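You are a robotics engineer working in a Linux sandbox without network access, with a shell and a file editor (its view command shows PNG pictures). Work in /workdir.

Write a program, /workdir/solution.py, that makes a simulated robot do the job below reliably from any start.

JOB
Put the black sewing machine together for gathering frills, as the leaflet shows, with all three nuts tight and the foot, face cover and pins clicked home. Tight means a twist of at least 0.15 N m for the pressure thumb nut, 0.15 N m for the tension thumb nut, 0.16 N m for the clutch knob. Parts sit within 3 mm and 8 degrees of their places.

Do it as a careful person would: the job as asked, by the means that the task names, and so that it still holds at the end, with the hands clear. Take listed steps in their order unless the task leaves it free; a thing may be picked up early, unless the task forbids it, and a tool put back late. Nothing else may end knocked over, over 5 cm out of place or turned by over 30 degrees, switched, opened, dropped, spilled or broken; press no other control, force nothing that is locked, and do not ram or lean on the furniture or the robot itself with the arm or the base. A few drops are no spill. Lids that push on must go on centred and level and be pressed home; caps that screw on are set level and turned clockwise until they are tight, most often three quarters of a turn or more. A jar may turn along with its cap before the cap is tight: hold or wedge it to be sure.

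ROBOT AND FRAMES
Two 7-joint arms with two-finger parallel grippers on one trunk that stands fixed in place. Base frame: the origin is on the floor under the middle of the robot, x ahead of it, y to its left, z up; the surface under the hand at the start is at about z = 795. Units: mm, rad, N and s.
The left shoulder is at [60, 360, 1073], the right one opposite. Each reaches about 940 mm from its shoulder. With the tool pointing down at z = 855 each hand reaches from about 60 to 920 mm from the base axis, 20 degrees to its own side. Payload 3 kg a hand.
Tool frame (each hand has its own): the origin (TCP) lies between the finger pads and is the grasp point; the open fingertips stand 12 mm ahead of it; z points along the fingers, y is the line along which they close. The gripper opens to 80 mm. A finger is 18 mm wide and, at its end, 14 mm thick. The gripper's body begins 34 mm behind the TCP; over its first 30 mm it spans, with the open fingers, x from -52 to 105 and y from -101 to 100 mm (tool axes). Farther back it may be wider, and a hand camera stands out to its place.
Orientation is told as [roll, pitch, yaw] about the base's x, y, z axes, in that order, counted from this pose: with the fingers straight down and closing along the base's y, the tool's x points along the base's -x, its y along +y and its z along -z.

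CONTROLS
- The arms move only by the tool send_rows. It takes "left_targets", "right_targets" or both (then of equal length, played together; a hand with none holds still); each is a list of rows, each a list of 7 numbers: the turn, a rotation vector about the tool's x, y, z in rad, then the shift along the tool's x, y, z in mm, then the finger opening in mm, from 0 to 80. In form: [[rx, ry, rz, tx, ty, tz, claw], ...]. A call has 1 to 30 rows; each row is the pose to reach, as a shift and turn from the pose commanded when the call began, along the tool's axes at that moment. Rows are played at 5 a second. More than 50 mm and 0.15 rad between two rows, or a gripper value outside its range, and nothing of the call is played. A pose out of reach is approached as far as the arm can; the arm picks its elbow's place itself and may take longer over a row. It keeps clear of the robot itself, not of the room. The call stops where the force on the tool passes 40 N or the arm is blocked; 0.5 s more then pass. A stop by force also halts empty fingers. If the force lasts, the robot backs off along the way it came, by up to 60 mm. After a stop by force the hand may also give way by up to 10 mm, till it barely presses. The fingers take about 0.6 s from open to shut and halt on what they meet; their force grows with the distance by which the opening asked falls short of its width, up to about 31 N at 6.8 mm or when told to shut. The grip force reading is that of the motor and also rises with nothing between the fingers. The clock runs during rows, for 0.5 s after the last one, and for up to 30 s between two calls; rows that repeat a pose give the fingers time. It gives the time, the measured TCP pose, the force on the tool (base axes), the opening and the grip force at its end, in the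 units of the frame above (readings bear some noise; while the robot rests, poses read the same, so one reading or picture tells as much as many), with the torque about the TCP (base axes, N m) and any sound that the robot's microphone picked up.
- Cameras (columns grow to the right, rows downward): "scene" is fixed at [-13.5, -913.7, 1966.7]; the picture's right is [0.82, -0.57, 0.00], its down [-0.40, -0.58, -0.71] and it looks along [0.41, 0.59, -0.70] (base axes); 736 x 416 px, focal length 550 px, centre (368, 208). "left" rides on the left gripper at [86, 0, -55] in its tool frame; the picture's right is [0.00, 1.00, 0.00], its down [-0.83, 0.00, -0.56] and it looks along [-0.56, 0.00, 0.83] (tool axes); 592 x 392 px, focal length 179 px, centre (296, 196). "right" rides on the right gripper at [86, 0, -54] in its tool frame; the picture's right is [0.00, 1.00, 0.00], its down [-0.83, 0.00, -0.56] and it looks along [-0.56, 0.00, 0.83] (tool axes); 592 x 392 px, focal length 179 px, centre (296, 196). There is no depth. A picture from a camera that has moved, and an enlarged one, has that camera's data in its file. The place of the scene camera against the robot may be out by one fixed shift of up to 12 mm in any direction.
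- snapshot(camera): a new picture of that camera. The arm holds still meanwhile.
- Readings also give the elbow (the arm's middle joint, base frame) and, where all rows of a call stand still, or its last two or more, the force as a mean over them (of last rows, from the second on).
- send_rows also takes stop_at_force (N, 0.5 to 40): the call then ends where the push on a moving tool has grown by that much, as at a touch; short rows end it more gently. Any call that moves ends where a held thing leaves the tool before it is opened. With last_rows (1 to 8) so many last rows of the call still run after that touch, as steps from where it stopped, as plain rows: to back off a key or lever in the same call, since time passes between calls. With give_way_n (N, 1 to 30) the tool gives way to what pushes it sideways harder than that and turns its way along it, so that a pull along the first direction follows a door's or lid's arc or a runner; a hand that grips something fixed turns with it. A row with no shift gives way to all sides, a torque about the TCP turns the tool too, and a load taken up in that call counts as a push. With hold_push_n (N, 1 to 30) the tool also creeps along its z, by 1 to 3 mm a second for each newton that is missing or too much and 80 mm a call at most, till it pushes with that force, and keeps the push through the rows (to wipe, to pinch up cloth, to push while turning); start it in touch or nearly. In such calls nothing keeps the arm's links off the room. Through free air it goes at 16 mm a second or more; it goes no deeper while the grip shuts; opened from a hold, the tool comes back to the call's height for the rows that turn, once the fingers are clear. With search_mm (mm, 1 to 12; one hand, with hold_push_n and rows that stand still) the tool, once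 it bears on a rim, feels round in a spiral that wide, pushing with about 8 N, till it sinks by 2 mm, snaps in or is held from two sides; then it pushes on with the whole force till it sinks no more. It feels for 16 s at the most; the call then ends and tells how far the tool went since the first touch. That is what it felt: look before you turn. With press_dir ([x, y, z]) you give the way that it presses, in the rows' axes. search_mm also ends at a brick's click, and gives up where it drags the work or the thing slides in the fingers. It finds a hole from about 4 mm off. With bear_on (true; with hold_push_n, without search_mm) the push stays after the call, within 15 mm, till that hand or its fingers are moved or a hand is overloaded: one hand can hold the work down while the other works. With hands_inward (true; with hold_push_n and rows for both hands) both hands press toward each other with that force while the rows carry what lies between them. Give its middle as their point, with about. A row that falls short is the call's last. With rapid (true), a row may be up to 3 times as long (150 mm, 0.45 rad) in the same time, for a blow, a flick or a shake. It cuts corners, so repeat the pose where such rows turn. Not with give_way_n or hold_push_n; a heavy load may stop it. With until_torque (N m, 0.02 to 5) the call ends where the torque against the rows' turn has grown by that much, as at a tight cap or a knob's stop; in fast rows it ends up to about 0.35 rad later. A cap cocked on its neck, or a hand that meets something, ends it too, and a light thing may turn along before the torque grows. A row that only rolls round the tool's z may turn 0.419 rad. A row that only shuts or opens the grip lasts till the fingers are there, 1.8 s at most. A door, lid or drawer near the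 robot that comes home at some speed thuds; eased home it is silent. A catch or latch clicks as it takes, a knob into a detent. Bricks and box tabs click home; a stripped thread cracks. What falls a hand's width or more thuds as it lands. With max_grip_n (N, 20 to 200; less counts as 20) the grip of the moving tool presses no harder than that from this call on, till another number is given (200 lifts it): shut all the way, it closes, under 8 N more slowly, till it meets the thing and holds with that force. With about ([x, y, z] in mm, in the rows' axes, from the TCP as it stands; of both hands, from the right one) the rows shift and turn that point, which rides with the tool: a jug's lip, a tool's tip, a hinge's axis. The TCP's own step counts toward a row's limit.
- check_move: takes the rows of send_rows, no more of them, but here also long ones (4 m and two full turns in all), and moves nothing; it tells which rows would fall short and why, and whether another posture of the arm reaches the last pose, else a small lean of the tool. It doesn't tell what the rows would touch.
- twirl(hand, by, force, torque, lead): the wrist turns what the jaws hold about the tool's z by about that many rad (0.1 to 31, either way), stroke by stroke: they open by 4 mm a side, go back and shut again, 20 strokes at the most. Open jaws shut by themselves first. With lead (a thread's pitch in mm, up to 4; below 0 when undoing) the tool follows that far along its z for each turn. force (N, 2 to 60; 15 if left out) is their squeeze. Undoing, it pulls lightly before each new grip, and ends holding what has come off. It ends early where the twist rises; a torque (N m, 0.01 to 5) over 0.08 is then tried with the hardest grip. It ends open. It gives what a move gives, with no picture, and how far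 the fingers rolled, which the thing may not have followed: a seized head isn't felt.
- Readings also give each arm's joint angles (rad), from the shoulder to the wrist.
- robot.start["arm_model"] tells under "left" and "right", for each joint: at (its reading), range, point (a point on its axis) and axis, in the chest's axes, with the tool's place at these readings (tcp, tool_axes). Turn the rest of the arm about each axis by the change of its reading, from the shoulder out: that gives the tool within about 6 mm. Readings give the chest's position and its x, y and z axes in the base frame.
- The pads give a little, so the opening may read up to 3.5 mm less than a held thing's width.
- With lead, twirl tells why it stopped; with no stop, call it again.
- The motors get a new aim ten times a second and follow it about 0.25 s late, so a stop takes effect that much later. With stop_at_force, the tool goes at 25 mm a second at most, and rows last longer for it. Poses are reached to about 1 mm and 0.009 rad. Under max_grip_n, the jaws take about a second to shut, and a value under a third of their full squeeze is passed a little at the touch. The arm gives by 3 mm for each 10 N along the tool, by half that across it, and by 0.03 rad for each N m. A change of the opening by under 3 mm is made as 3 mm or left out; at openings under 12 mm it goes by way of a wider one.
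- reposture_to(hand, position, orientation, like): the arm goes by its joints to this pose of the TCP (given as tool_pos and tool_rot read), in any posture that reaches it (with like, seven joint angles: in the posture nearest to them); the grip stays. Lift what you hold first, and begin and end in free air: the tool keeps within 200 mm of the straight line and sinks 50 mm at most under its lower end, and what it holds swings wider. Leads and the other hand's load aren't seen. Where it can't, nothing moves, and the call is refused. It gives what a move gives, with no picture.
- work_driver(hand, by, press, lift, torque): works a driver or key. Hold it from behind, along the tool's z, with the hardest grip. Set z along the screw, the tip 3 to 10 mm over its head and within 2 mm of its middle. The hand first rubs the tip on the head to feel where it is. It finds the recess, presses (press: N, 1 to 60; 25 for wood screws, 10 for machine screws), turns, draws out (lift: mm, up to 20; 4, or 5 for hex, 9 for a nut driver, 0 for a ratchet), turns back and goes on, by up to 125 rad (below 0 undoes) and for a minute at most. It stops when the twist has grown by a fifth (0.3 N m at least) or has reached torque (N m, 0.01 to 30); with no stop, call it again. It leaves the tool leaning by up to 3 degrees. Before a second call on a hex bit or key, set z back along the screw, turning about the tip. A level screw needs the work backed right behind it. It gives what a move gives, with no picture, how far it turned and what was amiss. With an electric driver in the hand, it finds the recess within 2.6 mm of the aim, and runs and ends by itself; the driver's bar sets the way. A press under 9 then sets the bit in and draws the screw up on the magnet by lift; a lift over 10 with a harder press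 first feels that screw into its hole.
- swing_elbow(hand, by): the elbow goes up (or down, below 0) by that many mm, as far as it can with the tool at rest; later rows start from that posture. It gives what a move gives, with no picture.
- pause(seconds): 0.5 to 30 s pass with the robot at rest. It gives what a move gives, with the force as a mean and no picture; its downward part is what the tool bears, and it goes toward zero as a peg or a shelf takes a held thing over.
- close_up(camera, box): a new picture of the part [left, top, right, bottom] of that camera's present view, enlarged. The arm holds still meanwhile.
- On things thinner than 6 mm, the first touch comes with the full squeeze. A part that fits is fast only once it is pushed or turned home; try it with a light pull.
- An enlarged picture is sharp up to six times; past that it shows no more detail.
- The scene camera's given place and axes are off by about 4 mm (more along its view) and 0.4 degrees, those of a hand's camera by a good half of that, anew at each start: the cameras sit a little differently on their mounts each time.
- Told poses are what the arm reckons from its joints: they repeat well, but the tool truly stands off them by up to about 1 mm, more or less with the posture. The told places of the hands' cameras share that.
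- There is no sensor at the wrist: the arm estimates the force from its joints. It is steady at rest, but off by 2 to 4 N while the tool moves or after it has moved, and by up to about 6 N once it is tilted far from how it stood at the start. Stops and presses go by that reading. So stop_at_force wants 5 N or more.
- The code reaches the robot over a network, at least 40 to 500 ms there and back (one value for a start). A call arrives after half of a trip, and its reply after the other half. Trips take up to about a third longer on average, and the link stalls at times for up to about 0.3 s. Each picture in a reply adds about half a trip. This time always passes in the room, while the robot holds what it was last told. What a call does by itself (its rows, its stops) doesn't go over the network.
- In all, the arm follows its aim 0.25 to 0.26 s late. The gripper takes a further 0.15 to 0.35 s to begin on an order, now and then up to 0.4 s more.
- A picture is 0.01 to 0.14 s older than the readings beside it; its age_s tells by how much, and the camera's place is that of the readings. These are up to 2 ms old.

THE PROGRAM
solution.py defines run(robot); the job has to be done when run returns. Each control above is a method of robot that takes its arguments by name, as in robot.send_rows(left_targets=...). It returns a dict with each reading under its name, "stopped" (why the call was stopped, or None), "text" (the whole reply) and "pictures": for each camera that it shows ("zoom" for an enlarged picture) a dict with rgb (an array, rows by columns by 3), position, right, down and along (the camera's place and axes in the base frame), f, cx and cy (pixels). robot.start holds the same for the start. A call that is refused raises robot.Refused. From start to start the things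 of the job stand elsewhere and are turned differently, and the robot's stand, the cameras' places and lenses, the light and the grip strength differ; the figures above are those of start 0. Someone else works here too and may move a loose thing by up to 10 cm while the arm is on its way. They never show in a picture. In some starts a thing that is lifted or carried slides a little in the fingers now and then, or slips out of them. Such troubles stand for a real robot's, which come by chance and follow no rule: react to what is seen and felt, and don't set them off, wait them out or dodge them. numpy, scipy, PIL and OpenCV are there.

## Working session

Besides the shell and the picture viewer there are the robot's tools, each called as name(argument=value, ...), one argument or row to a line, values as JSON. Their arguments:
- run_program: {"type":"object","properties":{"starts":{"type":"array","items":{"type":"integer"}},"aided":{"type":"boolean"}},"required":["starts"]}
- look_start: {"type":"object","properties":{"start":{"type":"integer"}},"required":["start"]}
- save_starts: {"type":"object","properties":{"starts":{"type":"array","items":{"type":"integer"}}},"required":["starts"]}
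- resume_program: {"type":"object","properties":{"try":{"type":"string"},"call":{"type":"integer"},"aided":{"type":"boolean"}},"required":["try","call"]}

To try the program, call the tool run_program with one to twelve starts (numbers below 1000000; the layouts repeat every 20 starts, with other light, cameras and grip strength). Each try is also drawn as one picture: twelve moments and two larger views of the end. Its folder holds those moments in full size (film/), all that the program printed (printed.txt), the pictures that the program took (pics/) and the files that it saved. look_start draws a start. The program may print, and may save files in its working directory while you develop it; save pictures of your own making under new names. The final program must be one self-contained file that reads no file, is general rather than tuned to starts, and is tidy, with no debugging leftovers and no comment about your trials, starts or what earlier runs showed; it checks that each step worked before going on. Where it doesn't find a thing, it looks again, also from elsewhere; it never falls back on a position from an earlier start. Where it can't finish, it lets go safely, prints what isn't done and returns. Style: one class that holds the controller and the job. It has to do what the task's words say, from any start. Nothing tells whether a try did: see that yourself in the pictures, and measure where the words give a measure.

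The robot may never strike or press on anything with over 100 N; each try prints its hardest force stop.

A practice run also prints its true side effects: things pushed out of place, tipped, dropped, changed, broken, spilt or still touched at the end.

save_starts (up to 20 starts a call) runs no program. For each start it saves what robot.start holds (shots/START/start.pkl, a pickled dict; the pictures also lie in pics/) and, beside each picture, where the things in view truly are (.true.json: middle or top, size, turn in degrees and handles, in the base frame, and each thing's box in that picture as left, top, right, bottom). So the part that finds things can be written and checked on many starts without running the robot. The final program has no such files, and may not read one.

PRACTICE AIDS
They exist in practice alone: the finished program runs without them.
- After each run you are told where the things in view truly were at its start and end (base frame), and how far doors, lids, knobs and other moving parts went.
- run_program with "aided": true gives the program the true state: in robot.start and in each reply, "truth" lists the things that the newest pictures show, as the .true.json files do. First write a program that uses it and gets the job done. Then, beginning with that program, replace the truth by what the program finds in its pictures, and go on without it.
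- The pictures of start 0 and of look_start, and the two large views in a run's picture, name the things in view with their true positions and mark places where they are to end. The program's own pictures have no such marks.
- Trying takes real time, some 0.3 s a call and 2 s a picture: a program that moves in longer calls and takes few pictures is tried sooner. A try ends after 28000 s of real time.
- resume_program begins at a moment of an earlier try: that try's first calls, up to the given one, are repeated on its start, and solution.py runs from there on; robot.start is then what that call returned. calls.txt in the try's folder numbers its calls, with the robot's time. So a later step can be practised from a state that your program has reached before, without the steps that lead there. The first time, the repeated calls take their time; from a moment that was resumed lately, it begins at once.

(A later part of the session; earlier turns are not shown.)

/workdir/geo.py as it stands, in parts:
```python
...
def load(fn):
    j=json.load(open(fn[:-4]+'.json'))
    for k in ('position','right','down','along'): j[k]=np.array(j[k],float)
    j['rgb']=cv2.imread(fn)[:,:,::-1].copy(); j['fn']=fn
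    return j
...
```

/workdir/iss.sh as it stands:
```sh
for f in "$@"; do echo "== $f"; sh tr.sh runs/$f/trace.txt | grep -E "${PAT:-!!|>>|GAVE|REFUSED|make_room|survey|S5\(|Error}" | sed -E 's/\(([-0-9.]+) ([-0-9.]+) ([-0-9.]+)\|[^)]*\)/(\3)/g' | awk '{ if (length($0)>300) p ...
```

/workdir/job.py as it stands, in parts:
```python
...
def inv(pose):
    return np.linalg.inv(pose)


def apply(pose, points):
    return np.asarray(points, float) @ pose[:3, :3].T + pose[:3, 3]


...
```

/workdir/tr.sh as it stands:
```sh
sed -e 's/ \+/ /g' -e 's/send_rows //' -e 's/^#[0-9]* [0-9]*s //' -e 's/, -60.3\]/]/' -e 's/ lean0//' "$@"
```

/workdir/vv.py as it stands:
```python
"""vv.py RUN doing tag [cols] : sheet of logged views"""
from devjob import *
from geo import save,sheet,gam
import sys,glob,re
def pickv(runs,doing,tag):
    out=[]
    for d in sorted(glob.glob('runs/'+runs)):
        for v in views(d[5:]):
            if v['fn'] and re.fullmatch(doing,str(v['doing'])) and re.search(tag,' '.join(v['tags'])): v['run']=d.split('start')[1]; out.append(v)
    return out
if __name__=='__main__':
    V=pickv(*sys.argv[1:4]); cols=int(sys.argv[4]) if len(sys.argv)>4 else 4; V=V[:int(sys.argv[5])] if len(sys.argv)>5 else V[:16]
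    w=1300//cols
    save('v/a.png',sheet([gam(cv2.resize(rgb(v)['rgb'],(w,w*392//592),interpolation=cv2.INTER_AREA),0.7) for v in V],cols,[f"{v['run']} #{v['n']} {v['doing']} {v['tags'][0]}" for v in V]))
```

run_program(
  starts=[183,199,181,206,190,194],
)

```text
start 183: the program ran to its end; ended at 652 s after 390 calls; force stops 0; side effects: sm foot on the floor; picture: runs/023_start183/film.png
truly, at the start (base frame, mm): bobbin case middle [640.0, 398.0, 745.0], turned 59.0 degrees; wound bobbin middle [789.0, 7.0, 746.0], turned 90.0 degrees; bobbin cover plate middle [491.0, 225.0, 747.0], turned 97.0 degrees; long spring middle [446.0, -93.0, 749.0], turned -61.0 degrees; tension disc middle [758.0, 330.0, 758.0], turned -106.0 degrees; tension disc middle [743.0, 277.0, 758.0], turned -106.0 degrees; short spring middle [520.0, -325.0, 746.0], turned 92.0 degrees; spoked hand wheel middle [514.0, -523.0, 754.0], turned -104.0 degrees; clutch washer middle [727.0, 224.0, 758.0], turned -106.0 degrees; spool felt middle [816.0, 313.0, 758.0], turned -106.0 degrees; cotton reel middle [826.0, -105.0, 761.0], turned -154.0 degrees; spool felt middle [800.0, 260.0, 758.0], turned -106.0 degrees; cotton reel middle [666.0, -501.0, 761.0], turned -28.0 degrees; gathering foot middle [461.0, 41.0, 756.0], turned -118.0 degrees; face cover middle [562.0, 398.0, 751.0], turned 81.0 degrees; pressure thumb nut middle [463.0, 150.0, 748.0], turned 141.0 degrees
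truly, at the end (base frame, mm): bobbin case middle [640.0, 59.0, 783.0], turned -74.0 degrees; wound bobbin middle [640.0, 60.0, 788.0], turned 136.0 degrees; bobbin cover plate middle [639.0, 59.0, 803.0], turned 90.0 degrees; long spring middle [446.0, -93.0, 749.0], turned -61.0 degrees; tension disc middle [758.0, 330.0, 758.0], turned -106.0 degrees; tension disc middle [743.0, 277.0, 758.0], turned -106.0 degrees; short spring middle [520.0, -325.0, 746.0], turned 92.0 degrees; spoked hand wheel middle [514.0, -523.0, 754.0], turned -104.0 degrees; clutch washer middle [727.0, 224.0, 758.0], turned -106.0 degrees; spool felt middle [816.0, 313.0, 758.0], turned -106.0 degrees; cotton reel middle [441.0, -188.0, 761.0], turned 176.0 degrees; spool felt middle [800.0, 260.0, 758.0], turned -106.0 degrees; cotton reel middle [666.0, -501.0, 761.0], turned -28.0 degrees; gathering foot middle [-312.0, -483.0, 8.0], turned 20.0 degrees; face cover middle [562.0, 398.0, 751.0], turned 81.0 degrees; pressure thumb nut middle [463.0, 150.0, 748.0], turned 141.0 degrees
case - it is not where it was
foot - it slipped out of the fingers
foot - no arm can take it to its seat
foot - no arm can take it to its seat
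foot - it is not where it was
foot - no arm can take it to its seat
foot - no arm can take it to its seat
foot - it has been moved
foot - it has been moved
foot - it is not quite where it seemed to be
foot - no arm can take it to its seat
foot - it has been moved
foot - it has been moved
Giving up: the foot could not be fitted
Not done: foot, cover, disc 1, disc 2, short_spring, tension_nut, long_spring, pressure_nut, wheel, washer, knob, pin 1, pin 2, felt 1, felt 2, reel 1, reel 2

start 199: the program ran to its end; ended at 1837 s after 841 calls; force stops 1, the hardest at 40 N; side effects: none; picture: runs/023_start199/film.png
truly, at the start (base frame, mm): bobbin case middle [884.0, 402.0, 745.0], turned -133.0 degrees; wound bobbin middle [585.0, 420.0, 746.0], turned -82.0 degrees; bobbin cover plate middle [451.0, 290.0, 747.0], turned -99.0 degrees; long spring middle [506.0, 398.0, 749.0], turned 155.0 degrees; tension disc middle [658.0, 477.0, 758.0], turned -83.0 degrees; tension disc middle [665.0, 422.0, 758.0], turned -83.0 degrees; short spring middle [480.0, 177.0, 746.0], turned 169.0 degrees; spoked hand wheel middle [561.0, -293.0, 754.0], turned 142.0 degrees; clutch washer middle [672.0, 368.0, 758.0], turned -83.0 degrees; spool felt middle [717.0, 485.0, 758.0], turned -83.0 degrees; cotton reel middle [836.0, 21.0, 761.0], turned -34.0 degrees; spool felt middle [724.0, 430.0, 758.0], turned -83.0 degrees; cotton reel middle [502.0, -84.0, 761.0], turned 19.0 degrees; gathering foot middle [430.0, 112.0, 756.0], turned -57.0 degrees; face cover middle [479.0, 509.0, 751.0], turned -93.0 degrees; pressure thumb nut middle [804.0, -172.0, 748.0], turned -126.0 degrees
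truly, at the end (base frame, mm): bobbin case middle [640.0, 209.0, 783.0], turned 47.0 degrees; wound bobbin middle [640.0, 208.0, 788.0], turned -4.0 degrees; bobbin cover plate middle [640.0, 208.0, 803.0], turned -90.0 degrees; tension disc middle [603.0, 143.0, 917.0], turned -90.0 degrees; tension disc middle [607.0, 143.0, 917.0], turned 90.0 degrees; spoked hand wheel middle [640.0, -129.0, 946.0], turned 0.0 degrees; clutch washer middle [640.0, -145.0, 945.0], turned 0.0 degrees; spool felt middle [639.0, -13.0, 997.0], turned 67.0 degrees; cotton reel middle [640.0, 55.0, 1020.0], turned -35.0 degrees; spool felt middle [639.0, 54.0, 997.0], turned -172.0 degrees; cotton reel middle [640.0, -12.0, 1020.0], turned 48.0 degrees; gathering foot middle [632.0, 149.0, 819.0], turned -90.0 degrees; face cover middle [640.0, 174.0, 933.0], turned -1.0 degrees; pressure thumb nut middle [640.0, 145.0, 1031.0], turned -166.0 degrees; tension thumb nut middle [583.0, 143.0, 918.0], turned 90.0 degrees; clutch knob middle [640.0, -157.0, 946.0], turned 0.0 degrees
bobbin - it is not where it was
reel 1 - this is the lighter reel
The machine is put together.

start 181: the program ran to its end; ended at 2009 s after 845 calls; force stops 1, the hardest at 40 N; side effects: none; picture: runs/023_start181/film.png
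truly, at the start (base frame, mm): bobbin case middle [651.0, 410.0, 745.0], turned 163.0 degrees; wound bobbin middle [532.0, 616.0, 746.0], turned 83.0 degrees; bobbin cover plate middle [421.0, 395.0, 747.0], turned 164.0 degrees; long spring middle [350.0, 384.0, 749.0], turned -145.0 degrees; tension disc middle [520.0, 510.0, 758.0], turned -90.0 degrees; tension disc middle [520.0, 455.0, 758.0], turned -90.0 degrees; short spring middle [367.0, -128.0, 746.0], turned -159.0 degrees; spoked hand wheel middle [341.0, -241.0, 754.0], turned -98.0 degrees; clutch washer middle [520.0, 400.0, 758.0], turned -90.0 degrees; spool felt middle [580.0, 510.0, 758.0], turned -90.0 degrees; cotton reel middle [462.0, -141.0, 761.0], turned 115.0 degrees; spool felt middle [580.0, 455.0, 758.0], turned -90.0 degrees; cotton reel middle [468.0, -386.0, 761.0], turned 90.0 degrees; gathering foot middle [292.0, 235.0, 756.0], turned -109.0 degrees; face cover middle [354.0, 523.0, 751.0], turned 124.0 degrees; pressure thumb nut middle [340.0, 116.0, 748.0], turned 26.0 degrees
truly, at the end (base frame, mm): bobbin case middle [490.0, 259.0, 783.0], turned -165.0 degrees; wound bobbin middle [491.0, 259.0, 788.0], turned 82.0 degrees; bobbin cover plate middle [490.0, 259.0, 803.0], turned -90.0 degrees; long spring middle [490.0, 196.0, 1013.0], turned 155.0 degrees; tension disc middle [457.0, 193.0, 917.0], turned 90.0 degrees; tension disc middle [453.0, 193.0, 917.0], turned -90.0 degrees; short spring middle [445.0, 193.0, 917.0], turned 90.0 degrees; spoked hand wheel middle [490.0, -79.0, 946.0], turned 180.0 degrees; clutch washer middle [490.0, -95.0, 945.0], turned 180.0 degrees; spool felt middle [490.0, 38.0, 997.0], turned -62.0 degrees; cotton reel middle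 [490.0, 105.0, 1020.0], turned 62.0 degrees; spool felt middle [491.0, 104.0, 997.0], turned 0.0 degrees; cotton reel middle [489.0, 37.0, 1020.0], turned -59.0 degrees; gathering foot middle [482.0, 199.0, 819.0], turned -90.0 degrees; face cover middle [490.0, 224.0, 933.0], turned 0.0 degrees; pressure thumb nut middle [490.0, 195.0, 1031.0], turned -169.0 degrees
washer - it slipped out of the fingers
The machine is put together.

start 206: the program ran to its end; ended at 2024 s after 809 calls; force stops 0; side effects: none; picture: runs/023_start206/film.png
truly, at the start (base frame, mm): bobbin case middle [479.0, 269.0, 745.0], turned -168.0 degrees; wound bobbin middle [314.0, 139.0, 746.0], turned -87.0 degrees; bobbin cover plate middle [364.0, 469.0, 747.0], turned -169.0 degrees; long spring middle [399.0, 103.0, 749.0], turned -152.0 degrees; tension disc middle [695.0, 385.0, 758.0], turned -108.0 degrees; tension disc middle [678.0, 333.0, 758.0], turned -108.0 degrees; short spring middle [392.0, -113.0, 746.0], turned -163.0 degrees; spoked hand wheel middle [495.0, -460.0, 754.0], turned 80.0 degrees; clutch washer middle [662.0, 280.0, 758.0], turned -108.0 degrees; spool felt middle [752.0, 367.0, 758.0], turned -108.0 degrees; cotton reel middle [654.0, -417.0, 761.0], turned -32.0 degrees; spool felt middle [736.0, 314.0, 758.0], turned -108.0 degrees; cotton reel middle [462.0, -268.0, 761.0], turned -54.0 degrees; gathering foot middle [398.0, 218.0, 756.0], turned -114.0 degrees; face cover middle [499.0, 393.0, 751.0], turned 84.0 degrees; pressure thumb nut middle [402.0, -30.0, 748.0], turned 113.0 degrees
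truly, at the end (base frame, mm): bobbin case middle [540.0, 159.0, 783.0], turned 112.0 degrees; wound bobbin middle [540.0, 159.0, 788.0], turned 63.0 degrees; bobbin cover plate middle [541.0, 159.0, 803.0], turned -90.0 degrees; long spring middle [540.0, 96.0, 1013.0], turned -151.0 degrees; tension disc middle [507.0, 93.0, 917.0], turned -90.0 degrees; tension disc middle [503.0, 93.0, 917.0], turned 90.0 degrees; short spring middle [495.0, 93.0, 917.0], turned 90.0 degrees; spoked hand wheel middle [540.0, -179.0, 946.0], turned 0.0 degrees; clutch washer middle [540.0, -195.0, 945.0], turned 180.0 degrees; spool felt middle [541.0, 4.0, 997.0], turned -138.0 degrees; cotton reel middle [539.0, 5.0, 1020.0], turned -31.0 degrees; spool felt middle [541.0, -63.0, 997.0], turned -137.0 degrees; cotton reel middle [540.0, -62.0, 1020.0], turned 126.0 degrees; gathering foot middle [532.0, 99.0, 819.0], turned -90.0 degrees; face cover middle [540.0, 124.0, 933.0], turned -180.0 degrees; pressure thumb nut middle [540.0, 95.0, 1031.0], turned -85.0 degrees
reel 1 - this is the lighter reel
The machine is put together.

start 190: the program ran to its end; ended at 586 s after 352 calls; force stops 1, the hardest at 40 N; side effects: none; picture: runs/023_start190/film.png
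truly, at the start (base frame, mm): bobbin case middle [647.0, 354.0, 745.0], turned -4.0 degrees; wound bobbin middle [602.0, 198.0, 746.0], turned 117.0 degrees; bobbin cover plate middle [356.0, 542.0, 747.0], turned 132.0 degrees; long spring middle [354.0, -208.0, 749.0], turned 138.0 degrees; tension disc middle [452.0, 446.0, 758.0], turned -82.0 degrees; tension disc middle [460.0, 391.0, 758.0], turned -82.0 degrees; spoked hand wheel middle [284.0, -339.0, 754.0], turned -158.0 degrees; clutch washer middle [467.0, 337.0, 758.0], turned -82.0 degrees; spool felt middle [512.0, 454.0, 758.0], turned -82.0 degrees; cotton reel middle [455.0, -287.0, 761.0], turned 163.0 degrees; spool felt middle [519.0, 399.0, 758.0], turned -82.0 degrees; cotton reel middle [526.0, -223.0, 761.0], turned -37.0 degrees; gathering foot middle [233.0, 129.0, 756.0], turned -126.0 degrees; face cover middle [284.0, 412.0, 751.0], turned 148.0 degrees; pressure thumb nut middle [253.0, 9.0, 748.0], turned -176.0 degrees; tension thumb nut middle [665.0, 74.0, 746.0], turned -110.0 degrees
truly, at the end (base frame, mm): bobbin case middle [440.0, 209.0, 783.0], turned 13.0 degrees; wound bobbin middle [440.0, 209.0, 788.0], turned -169.0 degrees; bobbin cover plate middle [440.0, 209.0, 803.0], turned -91.0 degrees; long spring middle [354.0, -208.0, 749.0], turned 138.0 degrees; tension disc middle [452.0, 446.0, 758.0], turned -82.0 degrees; tension disc middle [460.0, 391.0, 758.0], turned -82.0 degrees; short spring middle [273.0, 58.0, 746.0], turned 99.0 degrees; spoked hand wheel middle [284.0, -339.0, 754.0], turned -158.0 degrees; clutch washer middle [467.0, 337.0, 758.0], turned -82.0 degrees; spool felt middle [512.0, 454.0, 758.0], turned -82.0 degrees; cotton reel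 middle [455.0, -287.0, 761.0], turned 163.0 degrees; spool felt middle [519.0, 399.0, 758.0], turned -82.0 degrees; cotton reel middle [526.0, -223.0, 761.0], turned -37.0 degrees; gathering foot middle [442.0, 33.0, 816.0], turned -77.0 degrees; face cover middle [284.0, 412.0, 751.0], turned 148.0 degrees; pressure thumb nut middle [253.0, 9.0, 748.0], turned -176.0 degrees
foot - the fingers did not get it
foot - no arm can take it to its seat
foot - no arm can take it to its seat
foot - it is not quite where it seemed to be
foot - it has been moved
foot - the fingers did not get it
foot - no arm can take it to its seat
foot - the left arm was stopped on its way
foot - it is not where it was
foot - it has been moved
foot - it has been moved
foot - it is not quite where it seemed to be
foot - no arm can take it to its seat
Giving up: the foot could not be fitted
Not done: foot, cover, disc 1, disc 2, short_spring, tension_nut, long_spring, pressure_nut, wheel, washer, knob, pin 1, pin 2, felt 1, felt 2, reel 1, reel 2

start 194: the program ran to its end; ended at 2206 s after 880 calls; force stops 0; side effects: none; picture: runs/023_start194/film.png
truly, at the start (base frame, mm): bobbin case middle [405.0, 260.0, 745.0], turned -63.0 degrees; wound bobbin middle [449.0, 431.0, 746.0], turned 90.0 degrees; bobbin cover plate middle [292.0, 271.0, 747.0], turned -93.0 degrees; long spring middle [626.0, -88.0, 749.0], turned 162.0 degrees; tension disc middle [526.0, 433.0, 758.0], turned -88.0 degrees; tension disc middle [528.0, 378.0, 758.0], turned -88.0 degrees; short spring middle [344.0, 70.0, 746.0], turned 64.0 degrees; spoked hand wheel middle [348.0, -418.0, 754.0], turned -99.0 degrees; clutch washer middle [530.0, 323.0, 758.0], turned -88.0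 degrees; spool felt middle [586.0, 435.0, 758.0], turned -88.0 degrees; cotton reel middle [664.0, -163.0, 761.0], turned 56.0 degrees; spool felt middle [588.0, 380.0, 758.0], turned -88.0 degrees; cotton reel middle [546.0, -487.0, 761.0], turned -9.0 degrees; gathering foot middle [349.0, 130.0, 756.0], turned -82.0 degrees; face cover middle [322.0, 387.0, 751.0], turned -142.0 degrees; pressure thumb nut middle [688.0, 14.0, 748.0], turned -167.0 degrees
truly, at the end (base frame, mm): bobbin case middle [490.0, 158.0, 783.0], turned -95.0 degrees; wound bobbin middle [489.0, 158.0, 788.0], turned 32.0 degrees; bobbin cover plate middle [490.0, 159.0, 803.0], turned 90.0 degrees; long spring middle [490.0, 96.0, 1013.0], turned 148.0 degrees; tension disc middle [457.0, 93.0, 917.0], turned 90.0 degrees; tension disc middle [453.0, 93.0, 917.0], turned 90.0 degrees; short spring middle [445.0, 93.0, 917.0], turned 90.0 degrees; spoked hand wheel middle [490.0, -179.0, 946.0], turned 0.0 degrees; clutch washer middle [490.0, -195.0, 945.0], turned 0.0 degrees; spool felt middle [490.0, -62.0, 997.0], turned 58.0 degrees; cotton reel middle [490.0, 3.0, 1020.0], turned 84.0 degrees; spool felt middle [490.0, 3.0, 997.0], turned -179.0 degrees; cotton reel middle [490.0, -63.0, 1020.0], turned 20.0 degrees; gathering foot middle [482.0, 98.0, 819.0], turned -90.0 degrees; face cover middle [490.0, 124.0, 933.0], turned -180.0 degrees; pressure thumb nut middle [490.0, 95.0, 1031.0], turned -1.0 degrees
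wheel - it is not where it was
reel 1 - this is the lighter reel
The machine is put together.
```

```bash
cd /workdir; for s in 183 190; do echo == $s; sh tr.sh runs/023_start$s/trace.txt | sed -E 's/\(([-0-9.]+) ([-0-9.]+) ([-0-9.]+)\|[^)]*\)/(\3)/g' | cut -c1-220; done; sh iss.sh 023_start199 023_start181 023_start206 023_start194
```

```text
== 183
survey [640.1 -77.4 799.9] missing [] low {}
make_room reel 2
pick reel 2 r lean30 [185.8, -25.0] [0.89 1.9 28d] [0.49 0.2 55d] o 30.9
put reel 2 [-199.5, -108.6] [0.85 1.2 28d]
pick case l lean20 [-0.4, 476.9] [0.72 0.6 19d] o 44.0
!! advance case RuntimeError it is not where it was
>> search case [0.1, 477.2]
>> found case [-9.1, 531.2] 0.74
pick case l lean20 [-9.1, 531.2] [0.69 1.4 19d] [0.53 0.3 54d] o 29.0
fit case l free(-2.3) free(27.8)
pick bobbin l lean22 [148.6, 86.6] [0.87 2.0 12d] [0.80 0.6 26d] o 17.7
put bobbin [-24.9, 313.3] [0.94 1.9 0d]
pick bobbin l lean15 [-24.9, 313.3] [0.91 0.5 17d] [0.96 0.8 49d] o 17.9
fit bobbin l stop(0.5) free(31.2)
pick plate l lean15 [-150.0, 306.1] [0.84 1.8 17d] [0.68 0.4 50d] o 7.2
fit plate l stop(2.7) S3(-1.0) free(-1.2) free(27.0)
pick foot l lean15 [-171.4, 115.0] [0.77 1.3 16d] [0.76 0.1 47d] o 13.3
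put foot [-76.4, 172.0, 0.0] [0.80 0.3 24d]
pick foot l lean60 [-76.4, 172.0, 0.0] o 13.0
>> left None thud [-142.3, -125.2, 144.5]
fit foot l
!! advance foot RuntimeError it slipped out of the fingers
>> search foot [-129.8, -136.9, 126.9]
>> found lying foot -1 [-26.1, 73.1, 0.0] 0.57
!! advance foot RuntimeError no arm can take it to its seat
>> search foot [-26.1, 73.1, 0.0]
>> found lying foot -1 [-56.1, 49.7, 0.0] 0.56
!! advance foot RuntimeError no arm can take it to its seat
>> search foot [-56.1, 49.7, 0.0]
>> found lying foot -1 [-67.9, -174.9, 0.0] 0.58
pick foot l lean106 [-67.9, -174.9, 0.0] o 28.0
!! advance foot RuntimeError it is not where it was
>> search foot [-67.9, -174.9, 0.0]
>> found lying foot -1 [-23.4, 70.9, 0.0] 0.58
!! advance foot RuntimeError no arm can take it to its seat
>> search foot [-23.4, 70.9, 0.0]
>> found lying foot -1 [-56.0, 49.7, 0.0] 0.54
!! advance foot RuntimeError no arm can take it to its seat
>> search foot [-56.0, 49.7, 0.0]
>> found lying foot -1 [-68.1, -174.9, 0.0] 0.58
pick foot l lean106 [-68.1, -174.9, 0.0] [0.43 21.1 47d] o 28.0
!! advance foot RuntimeError it has been moved
pick foot l lean94 [-88.2, -181.3, 0.0] [0.55 8.6 27d] o 28.0
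!! advance foot RuntimeError it has been moved
pick foot l lean94 [-79.9, -183.8, 0.0] [0.45 1.7 41d] [0.44 8.0 53d] o 28.0
!! advance foot RuntimeError it is not quite where it seemed to be
!! advance foot RuntimeError no arm can take it to its seat
>> search foot [-64.8, -184.4, -20.0]
>> found lying foot 1 [-68.7, -185.7, 0.0] 0.54
pick foot r lean106 [-68.7, -185.7, 0.0] [0.51 18.7 46d] o 27.8
!! advance foot RuntimeError it has been moved
pick foot r lean94 [-87.3, -184.2, 0.0] [0.49 14.3 27d] o 27.8
!! advance foot RuntimeError it has been moved
>> end 3 wall 951 cpu 160
== 190
survey [440. 69.5 799.6] missing [] low {}
pick case l lean20 [207.1, 283.9] [0.88 0.9 19d] [0.72 0.9 53d] o 29.0
fit case l free(-0.3) free(29.0)
pick bobbin l lean15 [161.4, 128.0] [0.88 0.2 17d] [0.80 0.5 49d] o 18.2
fit bobbin l stop(3.3) free(31.3)
pick plate l lean15 [-84.4, 471.4] [0.84 0.4 17d] [0.73 0.8 49d] o 7.3
fit plate l stop(2.7) S3(2.5) stop(2.5) S5(2.5) stop(2.5) stop(6.7) S3(2.9) stop(2.5) stop(5.9) S3(2.1) stop(2.1) stop(3.9) S3(2.5) stop(2.1) stop(3.6) S3(3.3) stop(1.2) free(25.6)
pick foot r lean18 [-201.2, 52.4] [0.79 0.9 16d] [0.72 0.2 47d] o 13.5
put foot [-73.5, -0.9, 0.0] [0.75 1.1 36d]
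pick foot l lean58 [-73.5, -0.9, 0.0] o 28.1
!! advance foot RuntimeError the fingers did not get it
>> search foot [-73.5, -0.9, 0.0]
>> found lying foot -1 [-35.0, 78.9, 0.0] 0.53
!! advance foot RuntimeError no arm can take it to its seat
>> search foot [-35.0, 78.9, 0.0]
>> found lying foot -1 [-33.6, 84.5, 0.0] 0.63
!! advance foot RuntimeError no arm can take it to its seat
>> search foot [-33.6, 84.5, 0.0]
>> found lying foot 1 [-66.3, 171.4, 0.0] 0.43
pick foot r lean96 [-66.3, 171.4, 0.0] [0.31 4.0 0d] [0.31 7.8 23d] o 27.4
!! advance foot RuntimeError it is not quite where it seemed to be
pick foot l lean34 [-73.9, 168.3, 0.0] [0.43 8.8 0d] o 28.1
!! advance foot RuntimeError it has been moved
pick foot l lean80 [-68.1, 175.1, 0.0] [0.46 0.9 0d] [0.44 2.5 6d] o 46.5
!! advance foot RuntimeError the fingers did not get it
>> search foot [-67.5, 175.8, 0.0]
>> found lying foot -1 [-25.0, 88.9, 0.0] 0.59
!! advance foot RuntimeError no arm can take it to its seat
>> search foot [-25.0, 88.9, 0.0]
>> found lying foot -1 [-57.5, 45.0, 0.0] 0.56
>> reposture_to left the force on the tool passed its limit at 40 N (th [-74.7, 30.5, 98.7]
pick foot l lean78 [-57.5, 45.0, 0.0] o 46.5
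!! advance foot RuntimeError the left arm was stopped on its way
pick foot l lean78 [-57.5, 45.0, 0.0] o 46.5
!! advance foot RuntimeError it is not where it was
>> search foot [-57.5, 45.0, 0.0]
>> found lying foot -1 [-68.9, -175.3, 0.0] 0.57
pick foot l lean106 [-68.9, -175.3, 0.0] [0.35 18.1 47d] o 27.4
!! advance foot RuntimeError it has been moved
pick foot l lean94 [-84.9, -183.8, 0.0] [0.57 6.5 27d] o 27.4
!! advance foot RuntimeError it has been moved
pick foot l lean94 [-78.6, -185.0, 0.0] [0.48 5.8 40d] [0.47 9.7 52d] o 27.4
!! advance foot RuntimeError it is not quite where it seemed to be
!! advance foot RuntimeError no arm can take it to its seat
>> end 3 wall 862 cpu 119
== 023_start199
survey [639.4 71.8 800.1] missing [] low {}
make_room reel 2
!! advance bobbin RuntimeError it is not where it was
>> search bobbin [-54.8, 348.8]
>> found bobbin [-101.2, 418.7] 0.89
>> right the force on the tool passed its limit at 40 N (th [-78.2, -364.2, -29.0]
!! advance reel 1 RuntimeError this is the lighter reel
>> end 20 wall 2326 cpu 86
== 023_start181
survey [489.5 121.2 800. ] missing [] low {}
 REFUSED reposture_to it found no way there; nothing right [ 0. -0.9 0. 2.2 0. 1.8 0. ] [-0.41 0.21 0.56 2.6 -0.3 0.38 -3.23]
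!! advance washer RuntimeError it slipped out of the fingers
>> search washer [-167.4, -264.3, 38.2]
>> found washer [-172.7, -259.5] 0.97
>> right the force on the tool passed its limit at 40 N (th [-171.7, -258.8, -47.5]
>> end 20 wall 2559 cpu 84
== 023_start206
survey [540.2 20.4 800.7] missing [] low {}
make_room long_spring
!! advance reel 1 RuntimeError this is the lighter reel
>> end 20 wall 2439 cpu 61
== 023_start194
survey [488.8 21.5 800.2] missing [] low {}
!! advance wheel RuntimeError it is not where it was
>> search wheel [-141.1, -439.7]
>> found wheel [-85.4, -470.9] 0.72
!! advance reel 1 RuntimeError this is the lighter reel
>> end 20 wall 2696 cpu 101
```

```bash
cd /workdir; cat lg2.py; grep -n "foot" runs/023_start183/trace.txt | head -5; grep -n "foot" runs/023_start190/trace.txt | head -5
```

```text
from job import *
import pickle,sys,glob
d=glob.glob('runs/'+sys.argv[1])[0]; M=pickle.load(open(d+'/map.pkl','rb'))['machine']; a,b=int(sys.argv[2]),int(sys.argv[3]); f=open(d+'/log.pkl','rb')
while True:
    try: n,name,kw,r=pickle.load(f)
    except EOFError: break
    if a<=n<=b and name!='close_up':
        h=kw.get('hand') or ('left' if 'left_targets' in kw else 'right')
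        print(n,r['time'],name[:5],h[0],len(kw.get(h+'_targets',[])),apply(inv(M),r[h+'_tool_pos']).round(1).tolist(),'F',r[h+'_ft_force'],'o',r[h+'_opening'],r[h+'_gripper_force'],(r['stopped'] or '').replace('the force on the tool ','')[:60],r.get('heard',''),*[f'{k[:6]}={v}' for k,v in kw.items() if k in('stop_at_force','hold_push_n','search_mm')])
17:#249 436s pick foot l lean15 [-171.4, 115.0, -60.3] [0.77 1.3 16d] [0.76 0.1 47d] o 13.3
18:#260 454s    put foot [-76.4, 172.0, 0.0] [0.80 0.3 24d]
19:#270 472s pick foot l lean60 [-76.4, 172.0, 0.0] o 13.0
21:#274 478s    fit foot l
22:#274 478s !! advance foot RuntimeError it slipped out of the fingers
8:#216 361s pick foot r lean18 [-201.2, 52.4, -60.3] [0.79 0.9 16d] [0.72 0.2 47d] o 13.5
9:#225 377s    put foot [-73.5, -0.9, 0.0] [0.75 1.1 36d]
10:#236 398s pick foot l lean58 [-73.5, -0.9, 0.0] o 28.1
11:#236 398s !! advance foot RuntimeError the fingers did not get it
12:#236 398s >> search foot [-73.5, -0.9, 0.0]
```

```bash
cd /workdir; python3 lg2.py 023_start183 260 275; echo; python3 lg2.py 023_start190 216 237; python3 - <<'EOF'
import pickle,numpy as np
f=open('/workdir/runs/023_start183/log.pkl','rb')
while True:
    try: n,name,kw,r=pickle.load(f)
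    except EOFError: break
    if 262<=n<=274: print(n,np.round(r['left_joint angles'],2))
EOF
python3 vv.py '023_start190' 'foot' '.*' 4 12
```

```text
260 453.7 send_ l 2 [-79.0, 171.9, 107.9] F [1.1, -0.4, 0.8] o 22.2 0.1  
261 455.5 send_ l 2 [-79.5, 170.9, 107.3] F [1.0, -1.1, 0.9] o 27.2 0.1  
262 460.2 repos l 0 [-128.9, 201.5, 63.6] F [0.7, -1.8, -0.2] o 27.2 0.0  
263 462.5 repos l 0 [-132.8, 182.0, 66.9] F [0.5, -1.3, 0.4] o 27.2 0.1  
264 463.5 send_ l 2 [-108.2, 176.3, 42.5] F [0.7, -1.2, 1.7] o 27.2 0.0  
265 465.6 send_ l 7 [-90.4, 173.6, 24.8] F [-0.5, -2.5, 0.3] o 27.2 0.1   stop_a=10
266 466.4 send_ l 1 [-90.5, 173.5, 24.9] F [-0.5, -2.5, 0.2] o 27.2 0.0  
267 468.2 send_ l 5 [-88.6, 173.0, 22.2] F [0.0, -3.2, 0.2] o 27.2 0.0   stop_a=6
268 469.6 send_ l 2 [-88.6, 173.0, 22.1] F [0.0, -3.2, 0.2] o 13.0 39.0  
269 470.8 send_ l 3 [-88.4, 172.3, 32.1] F [1.2, -1.7, -0.3] o 13.0 39.1   stop_a=22
270 472.2 send_ l 4 [-133.2, 181.2, 67.5] F [0.3, -1.9, -1.1] o 13.0 39.5  
271 474.4 repos l 0 [-105.8, 48.7, 79.1] F [0.6, 0.4, -0.2] o 13.0 38.5  
272 475.7 repos l 0 [-122.3, -73.6, 120.0] F [0.8, -2.1, -1.0] o 13.0 39.1  
273 476.9 repos l 0 [-143.6, -126.1, 144.7] F [1.1, -2.3, 0.4] o 0.0 28.6 stopped (left hand): the held thing left the tool; the comma thud, thud
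274 478.3 send_ l 2 [-143.5, -126.0, 144.7] F [1.0, -2.4, 0.4] o 18.0 0.0  thud
275 481.8 repos l 0 [-76.4, 378.1, 438.0] F [0.2, -1.0, -0.7] o 18.0 0.0  

216 361.0 send_ r 5 [-203.8, 57.2, 47.4] F [0.3, 0.9, -2.9] o 13.5 35.9  
217 363.0 repos r 0 [-76.7, 0.7, 107.2] F [-1.1, 1.1, -2.2] o 13.5 35.3  
218 364.1 send_ r 3 [-77.3, 2.5, 62.6] F [-1.0, 0.4, -2.4] o 13.5 35.8  
219 364.9 send_ r 1 [-78.1, 2.7, 62.7] F [-0.6, 0.9, -3.3] o 13.5 36.0  
220 367.1 send_ r 8 [-78.4, 3.2, 40.5] F [-0.8, 1.7, -1.5] o 13.5 35.7   stop_a=8
221 371.2 send_ r 16 [-77.7, 2.8, 26.3] F [-0.4, 0.6, -0.4] o 13.5 36.1 stopped in row 16 (right hand): changed by as much as was as  stop_a=6
222 372.4 send_ r 2 [-77.8, 2.7, 26.3] F [-0.4, 0.7, -0.9] o 22.4 0.1  
223 373.8 send_ r 4 [-77.7, 3.0, 37.9] F [-1.0, 1.8, -3.1] o 22.4 0.1  
224 377.1 send_ r 9 [-78.5, 2.6, 107.8] F [-0.7, 0.3, -3.1] o 22.4 0.2   stop_a=25
226 379.1 send_ l 2 [-133.0, 290.4, 513.6] F [0.6, 0.7, -0.9] o 27.4 0.0  
227 380.6 repos r 0 [-77.2, 2.4, 330.5] F [-1.6, 0.7, -1.8] o 22.4 0.1  
228 383.1 repos r 0 [-129.8, -430.7, 513.8] F [-0.6, 1.9, -1.1] o 22.4 0.1  
229 386.9 repos l 0 [-242.0, 65.3, 393.1] F [-1.6, -0.9, -5.6] o 27.4 0.2  
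230 389.9 repos l 0 [-128.8, -14.8, 67.1] F [-0.9, 2.6, -3.4] o 27.4 0.0  
231 390.9 send_ l 2 [-103.9, -7.6, 42.1] F [-1.4, 2.2, -2.9] o 27.4 0.1  
232 392.9 send_ l 7 [-86.2, -2.8, 24.2] F [-0.6, 1.3, -2.6] o 27.4 0.0   stop_a=10
233 393.7 send_ l 1 [-86.3, -2.7, 24.3] F [-0.8, 1.3, -2.5] o 27.4 0.1  
234 395.3 send_ l 5 [-84.1, -2.3, 22.1] F [-1.3, 1.9, -3.2] o 27.4 0.0   stop_a=6
235 396.6 send_ l 2 [-84.2, -2.4, 22.2] F [-1.4, 2.0, -3.0] o 0.0 26.6  
236 398.0 send_ l 2 [-84.2, -2.4, 22.2] F [-1.2, 2.1, -3.0] o 28.1 0.1  
237 401.2 send_ l 8 [-128.0, -13.5, 67.5] F [-0.3, 1.7, -3.7] o 28.1 0.1   stop_a=25
262 [ 0.5   0.23  0.06  2.46 -1.95  0.59 -2.28]
263 [ 0.61  0.22 -0.02  2.51 -2.55  0.68 -3.4 ]
264 [ 0.59  0.34 -0.02  2.42 -2.59  0.7  -3.37]
265 [ 0.58  0.42 -0.02  2.35 -2.61  0.7  -3.35]
266 [ 0.58  0.42 -0.02  2.35 -2.62  0.7  -3.35]
267 [ 0.58  0.43 -0.02  2.34 -2.62  0.7  -3.35]
268 [ 0.58  0.43 -0.02  2.34 -2.62  0.7  -3.35]
269 [ 0.58  0.4  -0.03  2.35 -2.61  0.69 -3.36]
270 [ 0.62  0.22 -0.02  2.51 -2.55  0.68 -3.4 ]
271 [ 1.11  0.43 -0.36  2.17 -2.13  0.56 -3.27]
272 [ 1.44  0.57 -0.58  1.94 -1.85  0.48 -3.19]
273 [ 1.56  0.61 -0.66  1.86 -1.74  0.44 -3.17]
274 [ 1.56  0.61 -0.66  1.86 -1.74  0.44 -3.16]
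```

View /workdir/v/a.png

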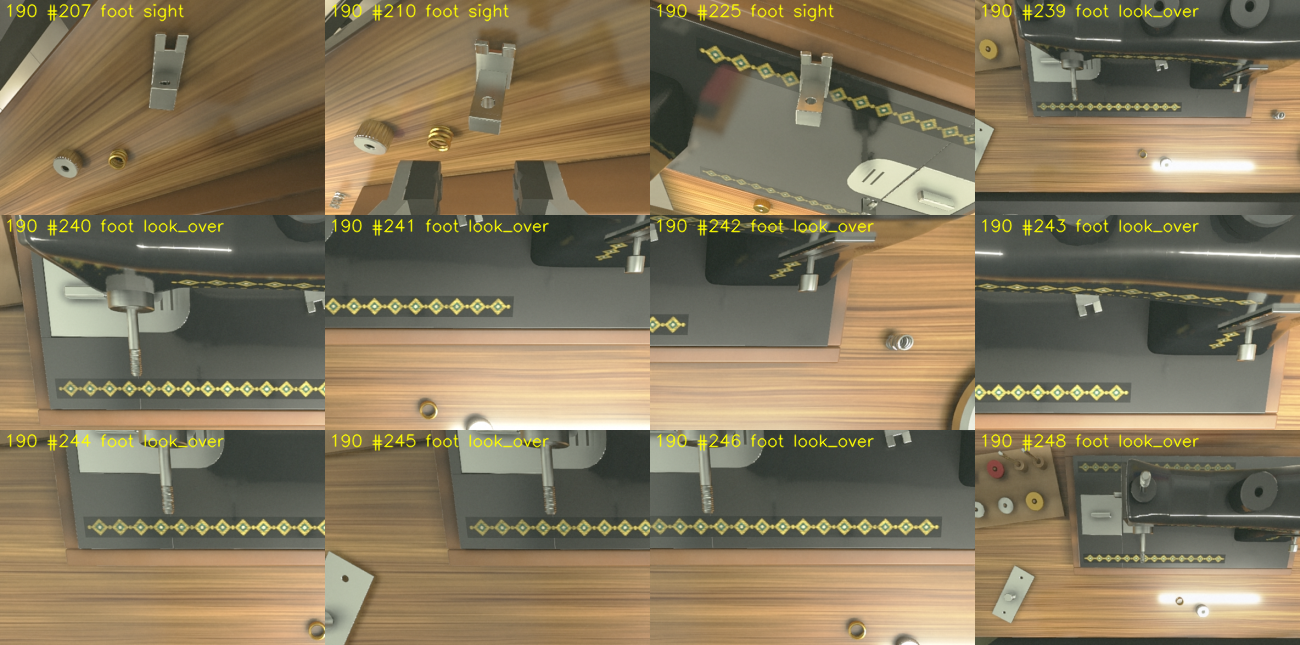

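```bash
cd /workdir; cat t_slip.py; python3 t_slip.py 2>&1 | tail -40
```

```text
from job import *
import pickle,sys,glob
for d in sorted(glob.glob('runs/'+sys.argv[1])):
    try: M=pickle.load(open(d+'/map.pkl','rb'))['machine']
    except Exception: continue
    f=open(d+'/log.pkl','rb'); L=[]
    while True:
        try: L.append(pickle.load(f))
        except EOFError: break
    for i,(n,name,kw,r) in enumerate(L):
        if name=='close_up': continue
        h=kw.get('hand') or ('left' if 'left_targets' in kw else 'right')
        prev=[x for x in L[max(0,i-12):i] if x[1]!='close_up']
        if prev and r[h+'_opening']<1.5 and prev[-1][3][h+'_opening']>3 and prev[-1][3][h+'_gripper_force']>15 and name!='twirl':
            print(d)
            for n_,name_,kw_,r_ in prev[-5:]+[L[i]]:
                print('   ',n_,r_['time'],name_[:6],len(kw_.get(h+'_targets',[])),apply(inv(M),r_[h+'_tool_pos']).round(0).tolist(),np.round(r_[h+'_tool_rot'],2).tolist(),'o',r_[h+'_opening'],r_[h+'_gripper_force'],(r_['stopped'] or '')[:150],r_.get('heard',''))
Traceback (most recent call last):
  File "/workdir/t_slip.py", line 3, in <module>
    for d in sorted(glob.glob('runs/'+sys.argv[1])):
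                                      ~~~~~~~~^^^
IndexError: list index out of range
```

```bash
cd /workdir; cat > t_slip2.py <<'EOF'
from job import *
import pickle,sys,glob,re
for d in sorted(glob.glob('runs/0[12][0-9]_*')):
    try: M=pickle.load(open(d+'/map.pkl','rb'))['machine']; T=open(d+'/trace.txt').read().split('\n')
    except Exception: continue
    if '022_' in d: continue
    f=open(d+'/log.pkl','rb'); L=[]
    while True:
        try: L.append(pickle.load(f))
        except EOFError: break
    L=[x for x in L if x[1]!='close_up']; picks=0; out=[]
    for i,(n,name,kw,r) in enumerate(L):
        h=kw.get('hand') or ('left' if 'left_targets' in kw else 'right')
        if i and name=='send_rows' and kw[h+'_targets'][-1][6]==0 and r[h+'_opening']>3 and L[i-1][3][h+'_gripper_force']<5: g=i; picks+=1
        if i and r[h+'_opening']<1.5 and L[i-1][3][h+'_opening']>3 and L[i-1][3][h+'_gripper_force']>15 and name!='twirl':
            P=[apply(inv(M),x[3][h+'_tool_pos']) for x in L[g:i+1]]; dist=np.linalg.norm(np.diff(P,axis=0),axis=1).sum()
            after=[t for t in T if t.startswith('#') and int(t[1:].split()[0])>=n]
            what=next((t for t in T[::-1] if t.startswith('#') and int(t[1:].split()[0])<=n and ' pick ' in t),'').split(' pick ')[-1].split(' l')[0][:12]
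            nxt=next((t for t in after if ' pick ' in t and int(t[1:].split()[0])>n+2),'').split(' pick ')[-1][:50]
            out.append(f"  pick{picks} {what} t={r['time']-L[g][3]['time']:.1f} dist={dist:.0f} from {P[0].round().tolist()} at {P[-1].round().tolist()} {name[:4]} {r.get('heard','')} -> {nxt}")
    print(d[5:],picks,'picks'); [print(o) for o in out]
EOF
python3 t_slip2.py
```

```text
020_start145 3 picks
020_start148 22 picks
020_start151 27 picks
  pick10 tension_nut  t=14.4 dist=103 from [-123.0, -261.0, -46.0] at [-118.0, -282.0, 41.0] repo  -> tension_nut r lean0 [-114.3, -284.7, -60.3] [0.47 
  pick13 long_spring t=2.9 dist=80 from [-216.0, -244.0, -42.0] at [-215.0, -245.0, 38.0] send  -> long_spring l lean0 [-215.2, -245.2, -60.3] [0.87 
  pick15 pressure_nut t=5.6 dist=375 from [-108.0, 350.0, -45.0] at [-108.0, 351.0, 330.0] repo thud -> wheel r lean0 [-67.4, -403.5, -60.3] [0.57 0.8 0d]
  pick16 wheel r t=9.7 dist=597 from [-67.0, -405.0, -30.0] at [-91.0, -482.0, 259.0] repo thud -> wheel r lean0 [-68.9, -458.7, -60.3] [0.58 0.4 0d]
020_start156 24 picks
021_start162 28 picks
021_start164 28 picks
021_start167 26 picks
  pick5 foot t=5.1 dist=191 from [-164.0, 200.0, -33.0] at [-79.0, 171.0, 107.0] repo  -> cover l lean0 [-67.1, 511.0, -60.3] [0.84 0.5 0d] 
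021_start169 24 picks
021_start172 35 picks
  pick2 reel 1 r t=3.0 dist=80 from [-74.0, 389.0, -42.0] at [-74.0, 388.0, 38.0] send thud -> case l lean20 [-76.4, 390.5, -60.3] [0.86 0.5 19d]
  pick23 pressure_nut t=3.3 dist=30 from [-0.0, 74.0, 238.0] at [0.0, 74.0, 268.0] repo  -> wheel r lean0 [-162.2, -352.9, -60.3] o 46.6
021_start173 36 picks
  pick2 case t=4.6 dist=136 from [-152.0, 499.0, -41.0] at [-115.0, 499.0, 81.0] repo thud -> case l lean20 [-122.3, 517.7, -60.3] [0.63 0.7 19d
  pick11 disc 1 t=2.9 dist=79 from [76.0, -334.0, -47.0] at [75.0, -333.0, 32.0] send  -> disc 1 r lean0 [73.7, -334.8, -60.3] [0.82 0.2 1d]
  pick12 disc 1 r t=2.3 dist=45 from [73.0, -334.0, -47.0] at [74.0, -334.0, -2.0] send  -> disc 1 r lean0 [73.9, -335.0, -60.3] [0.79 0.2 0d]
  pick20 tension_nut  t=2.3 dist=46 from [-66.0, 73.0, 118.0] at [-66.0, 72.0, 164.0] send  -> long_spring l lean0 [182.8, 69.0, -60.3] [0.78 0.5
  pick24 pressure_nut t=2.3 dist=46 from [-0.0, 74.0, 239.0] at [1.0, 74.0, 284.0] send  -> wheel r lean0 [-74.2, -409.1, -60.3] [0.55 0.2 0d]
  pick30 knob r t=3.6 dist=40 from [-0.0, -231.0, 147.0] at [10.0, -235.0, 185.0] repo  -> pin 1 l lean0 [207.6, 247.4, -51.1] [0.67 1.2 0d] 
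021_start178 30 picks
  pick18 pressure_nut t=3.3 dist=48 from [0.0, 75.0, 239.0] at [2.0, 77.0, 287.0] repo  -> wheel r lean0 [-110.2, -422.3, -60.3] [0.60 0.8 0d
021_start179 33 picks
  pick6 foot t=3.1 dist=74 from [-161.0, 438.0, -40.0] at [-161.0, 438.0, 34.0] send  -> cover l lean0 [-161.2, 440.5, -60.3] [0.68 0.3 0d]
  pick14 long_spring t=9.0 dist=491 from [-134.0, 327.0, -42.0] at [-60.0, 235.0, 318.0] repo thud -> long_spring l lean0 [-52.8, 269.8, -60.3] [0.85 0.
  pick19 pressure_nut t=3.9 dist=14 from [0.0, 74.0, 236.0] at [-1.0, 75.0, 250.0] repo  -> wheel r lean0 [-78.5, -363.2, -60.3] [0.58 0.9 0d]
  pick20 wheel r t=5.2 dist=215 from [-79.0, -366.0, -29.0] at [-48.0, -445.0, 155.0] repo thud -> wheel r lean0 [-66.2, -413.8, -60.3] [0.55 1.0 0d]
  pick32 reel 2 r t=5.7 dist=160 from [-139.0, -156.0, -24.0] at [-183.0, -223.0, 56.0] repo  -> reel 2 r lean0 [-179.4, -217.1, -60.3] [0.96 1.0 1
023_start181 29 picks
  pick19 washer t=13.0 dist=1080 from [30.0, 280.0, -32.0] at [-166.0, -264.0, 51.0] repo thud -> washer r lean0 [-172.7, -259.5, -60.3] [0.86 0.1 7
023_start183 7 picks
  pick7 foot t=7.3 dist=395 from [-89.0, 173.0, 22.0] at [-144.0, -126.0, 145.0] repo thud, thud -> foot l lean106 [-67.9, -174.9, 0.0] o 28.0
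023_start190 4 picks
023_start194 29 picks
023_start199 27 picks
023_start206 27 picks
```

```bash
cd /workdir; grep -h "fit plate" runs/02[013]_*/trace.txt | sed -E 's/^#[0-9]+ [0-9]+s +//' | cut -c1-520; echo; grep -n -B1 -A1 "passed its limit" runs/023_start199/trace.txt runs/023_start181/trace.txt | cut -c1-200
```

```text
fit plate l stop(0.2 0.5 4.5|-2 1 2) S3(0.9 0.2 4.1|-2 1 2) stop(0.9 0.2 4.1|-0 1 2) S5(-0.2 0.7 4.0|1 0 1) stop(-0.2 0.6 4.0|-0 1 2)
fit plate l stop(-0.2 0.2 3.9|1 -1 -0) S3(0.1 -2.3 -0.3|2 3 -1) free(0.1 -2.3 -0.3|-0 2 4)
fit plate l stop(-0.2 0.5 4.0|-0 1 1) S3(-0.2 -1.0 -0.2|2 2 1) stop(-0.2 -0.6 -0.4|1 2 0)
fit plate l stop(-0.3 0.9 3.8|-0 1 1) S3(1.0 -2.0 -1.2|-1 2 -0) free(1.0 -2.0 -1.2|-2 3 4)
fit plate l free(0.5 -0.6 -1.2|-1 3 5)
fit plate l free(0.4 -0.0 -0.4|1 -1 4)
fit plate l stop(0.7 -0.1 2.1|-1 -1 2)
fit plate l stop(0.8 -0.4 -0.3|-0 0 0)
fit plate r stop(0.0 0.3 5.2|-1 1 4) S3(-1.2 0.2 2.2|-1 -2 1) stop(-1.1 0.2 2.2|-0 -2 1)
fit plate l stop(0.6 -0.3 0.1|2 2 1)
fit plate l stop(0.7 0.1 2.5|1 1 -0)
fit plate l stop(0.6 -0.6 4.4|-0 0 1) S3(0.1 1.2 1.4|2 0 -0) stop(0.1 0.7 0.6|-0 0 -1)
fit plate l stop(0.6 -0.5 -0.2|-0 -1 1) free(-0.5 -0.5 26.3|1 1 -1)
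fit plate l stop(1.0 -0.7 2.7|0 0 1) S3(0.1 1.5 -1.0|2 -2 0) free(0.2 1.5 -1.2|0 -1 3) free(-0.0 0.1 27.0|0 -1 -1)
fit plate l stop(0.2 0.2 2.7|1 3 0) S3(-0.6 -0.2 2.5|1 2 0) stop(-0.6 -0.1 2.5|0 2 1) S5(-0.5 0.7 2.5|1 1 -0) stop(-0.4 0.7 2.5|1 1 1) stop(0.9 -1.8 6.7|1 2 0) S3(-0.8 1.0 2.9|2 0 1) stop(-0.7 1.0 2.5|2 0 -1) stop(-0.3 1.4 5.9|0 1 0) S3(-0.2 -0.5 2.1|2 3 0) stop(-0.2 -0.4 2.1|2 2 0) stop(-0.9 0.2 3.9|1 2 -0) S3(-2.1 -0.2 2.5|1 2 1) stop(-2.3 -0.1 2.1|1 2 1) stop(1.2 0.1 3.6|1 1 0) S3(-0.2 0.9 3.3|1 -0 -0) stop(-0.3 0.6 1.2|1 2 1) free(0.3 -0.6 25.6|0 1 0)
fit plate r free(0.2 0.7 -0.4|-4 0 4) free(-0.1 0.7 26.4|-2 1 -2)
fit plate l free(0.2 -0.8 -0.3|-3 -0 5) free(0.3 0.5 26.0|-1 2 -1)
fit plate l stop(0.2 0.4 0.1|-0 1 2) free(0.0 0.0 27.0|0 -1 1)

runs/023_start199/trace.txt-34-#554 1187s    fit pressure_nut l free(1.0 -0.3 6.9|6 -0 8) T12.5(1.0 -0.4 5.1|1 1 0) T12.5(1.2 -0.5 3.7|1 1 2) T12.5(1.4 -0.6 2.3|-0 1 1) T0.2(1.0 -0.1 2.2|2 0 -1) U(sto
runs/023_start199/trace.txt:35:#566 1205s       >> send_rows right the force on the tool passed its limit at 40 N (th  [-78.2, -364.2, -29.0]
runs/023_start199/trace.txt-36-#570 1210s pick wheel r lean0 [-78.3, -364.9, -60.3] [0.54 1.2 0d] [0.53 0.9 36d] o 33.6
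--
runs/023_start181/trace.txt-38-#588 1393s >> found washer [-172.7, -259.5, -60.3] 0.97
runs/023_start181/trace.txt:39:#599 1414s       >> send_rows right the force on the tool passed its limit at 40 N (th  [-171.7, -258.8, -47.5]
runs/023_start181/trace.txt-40-#603 1420s pick washer r lean0 [-172.7, -259.5, -60.3] [0.86 0.1 7d] [0.67 0.5 40d] o 30.0
```

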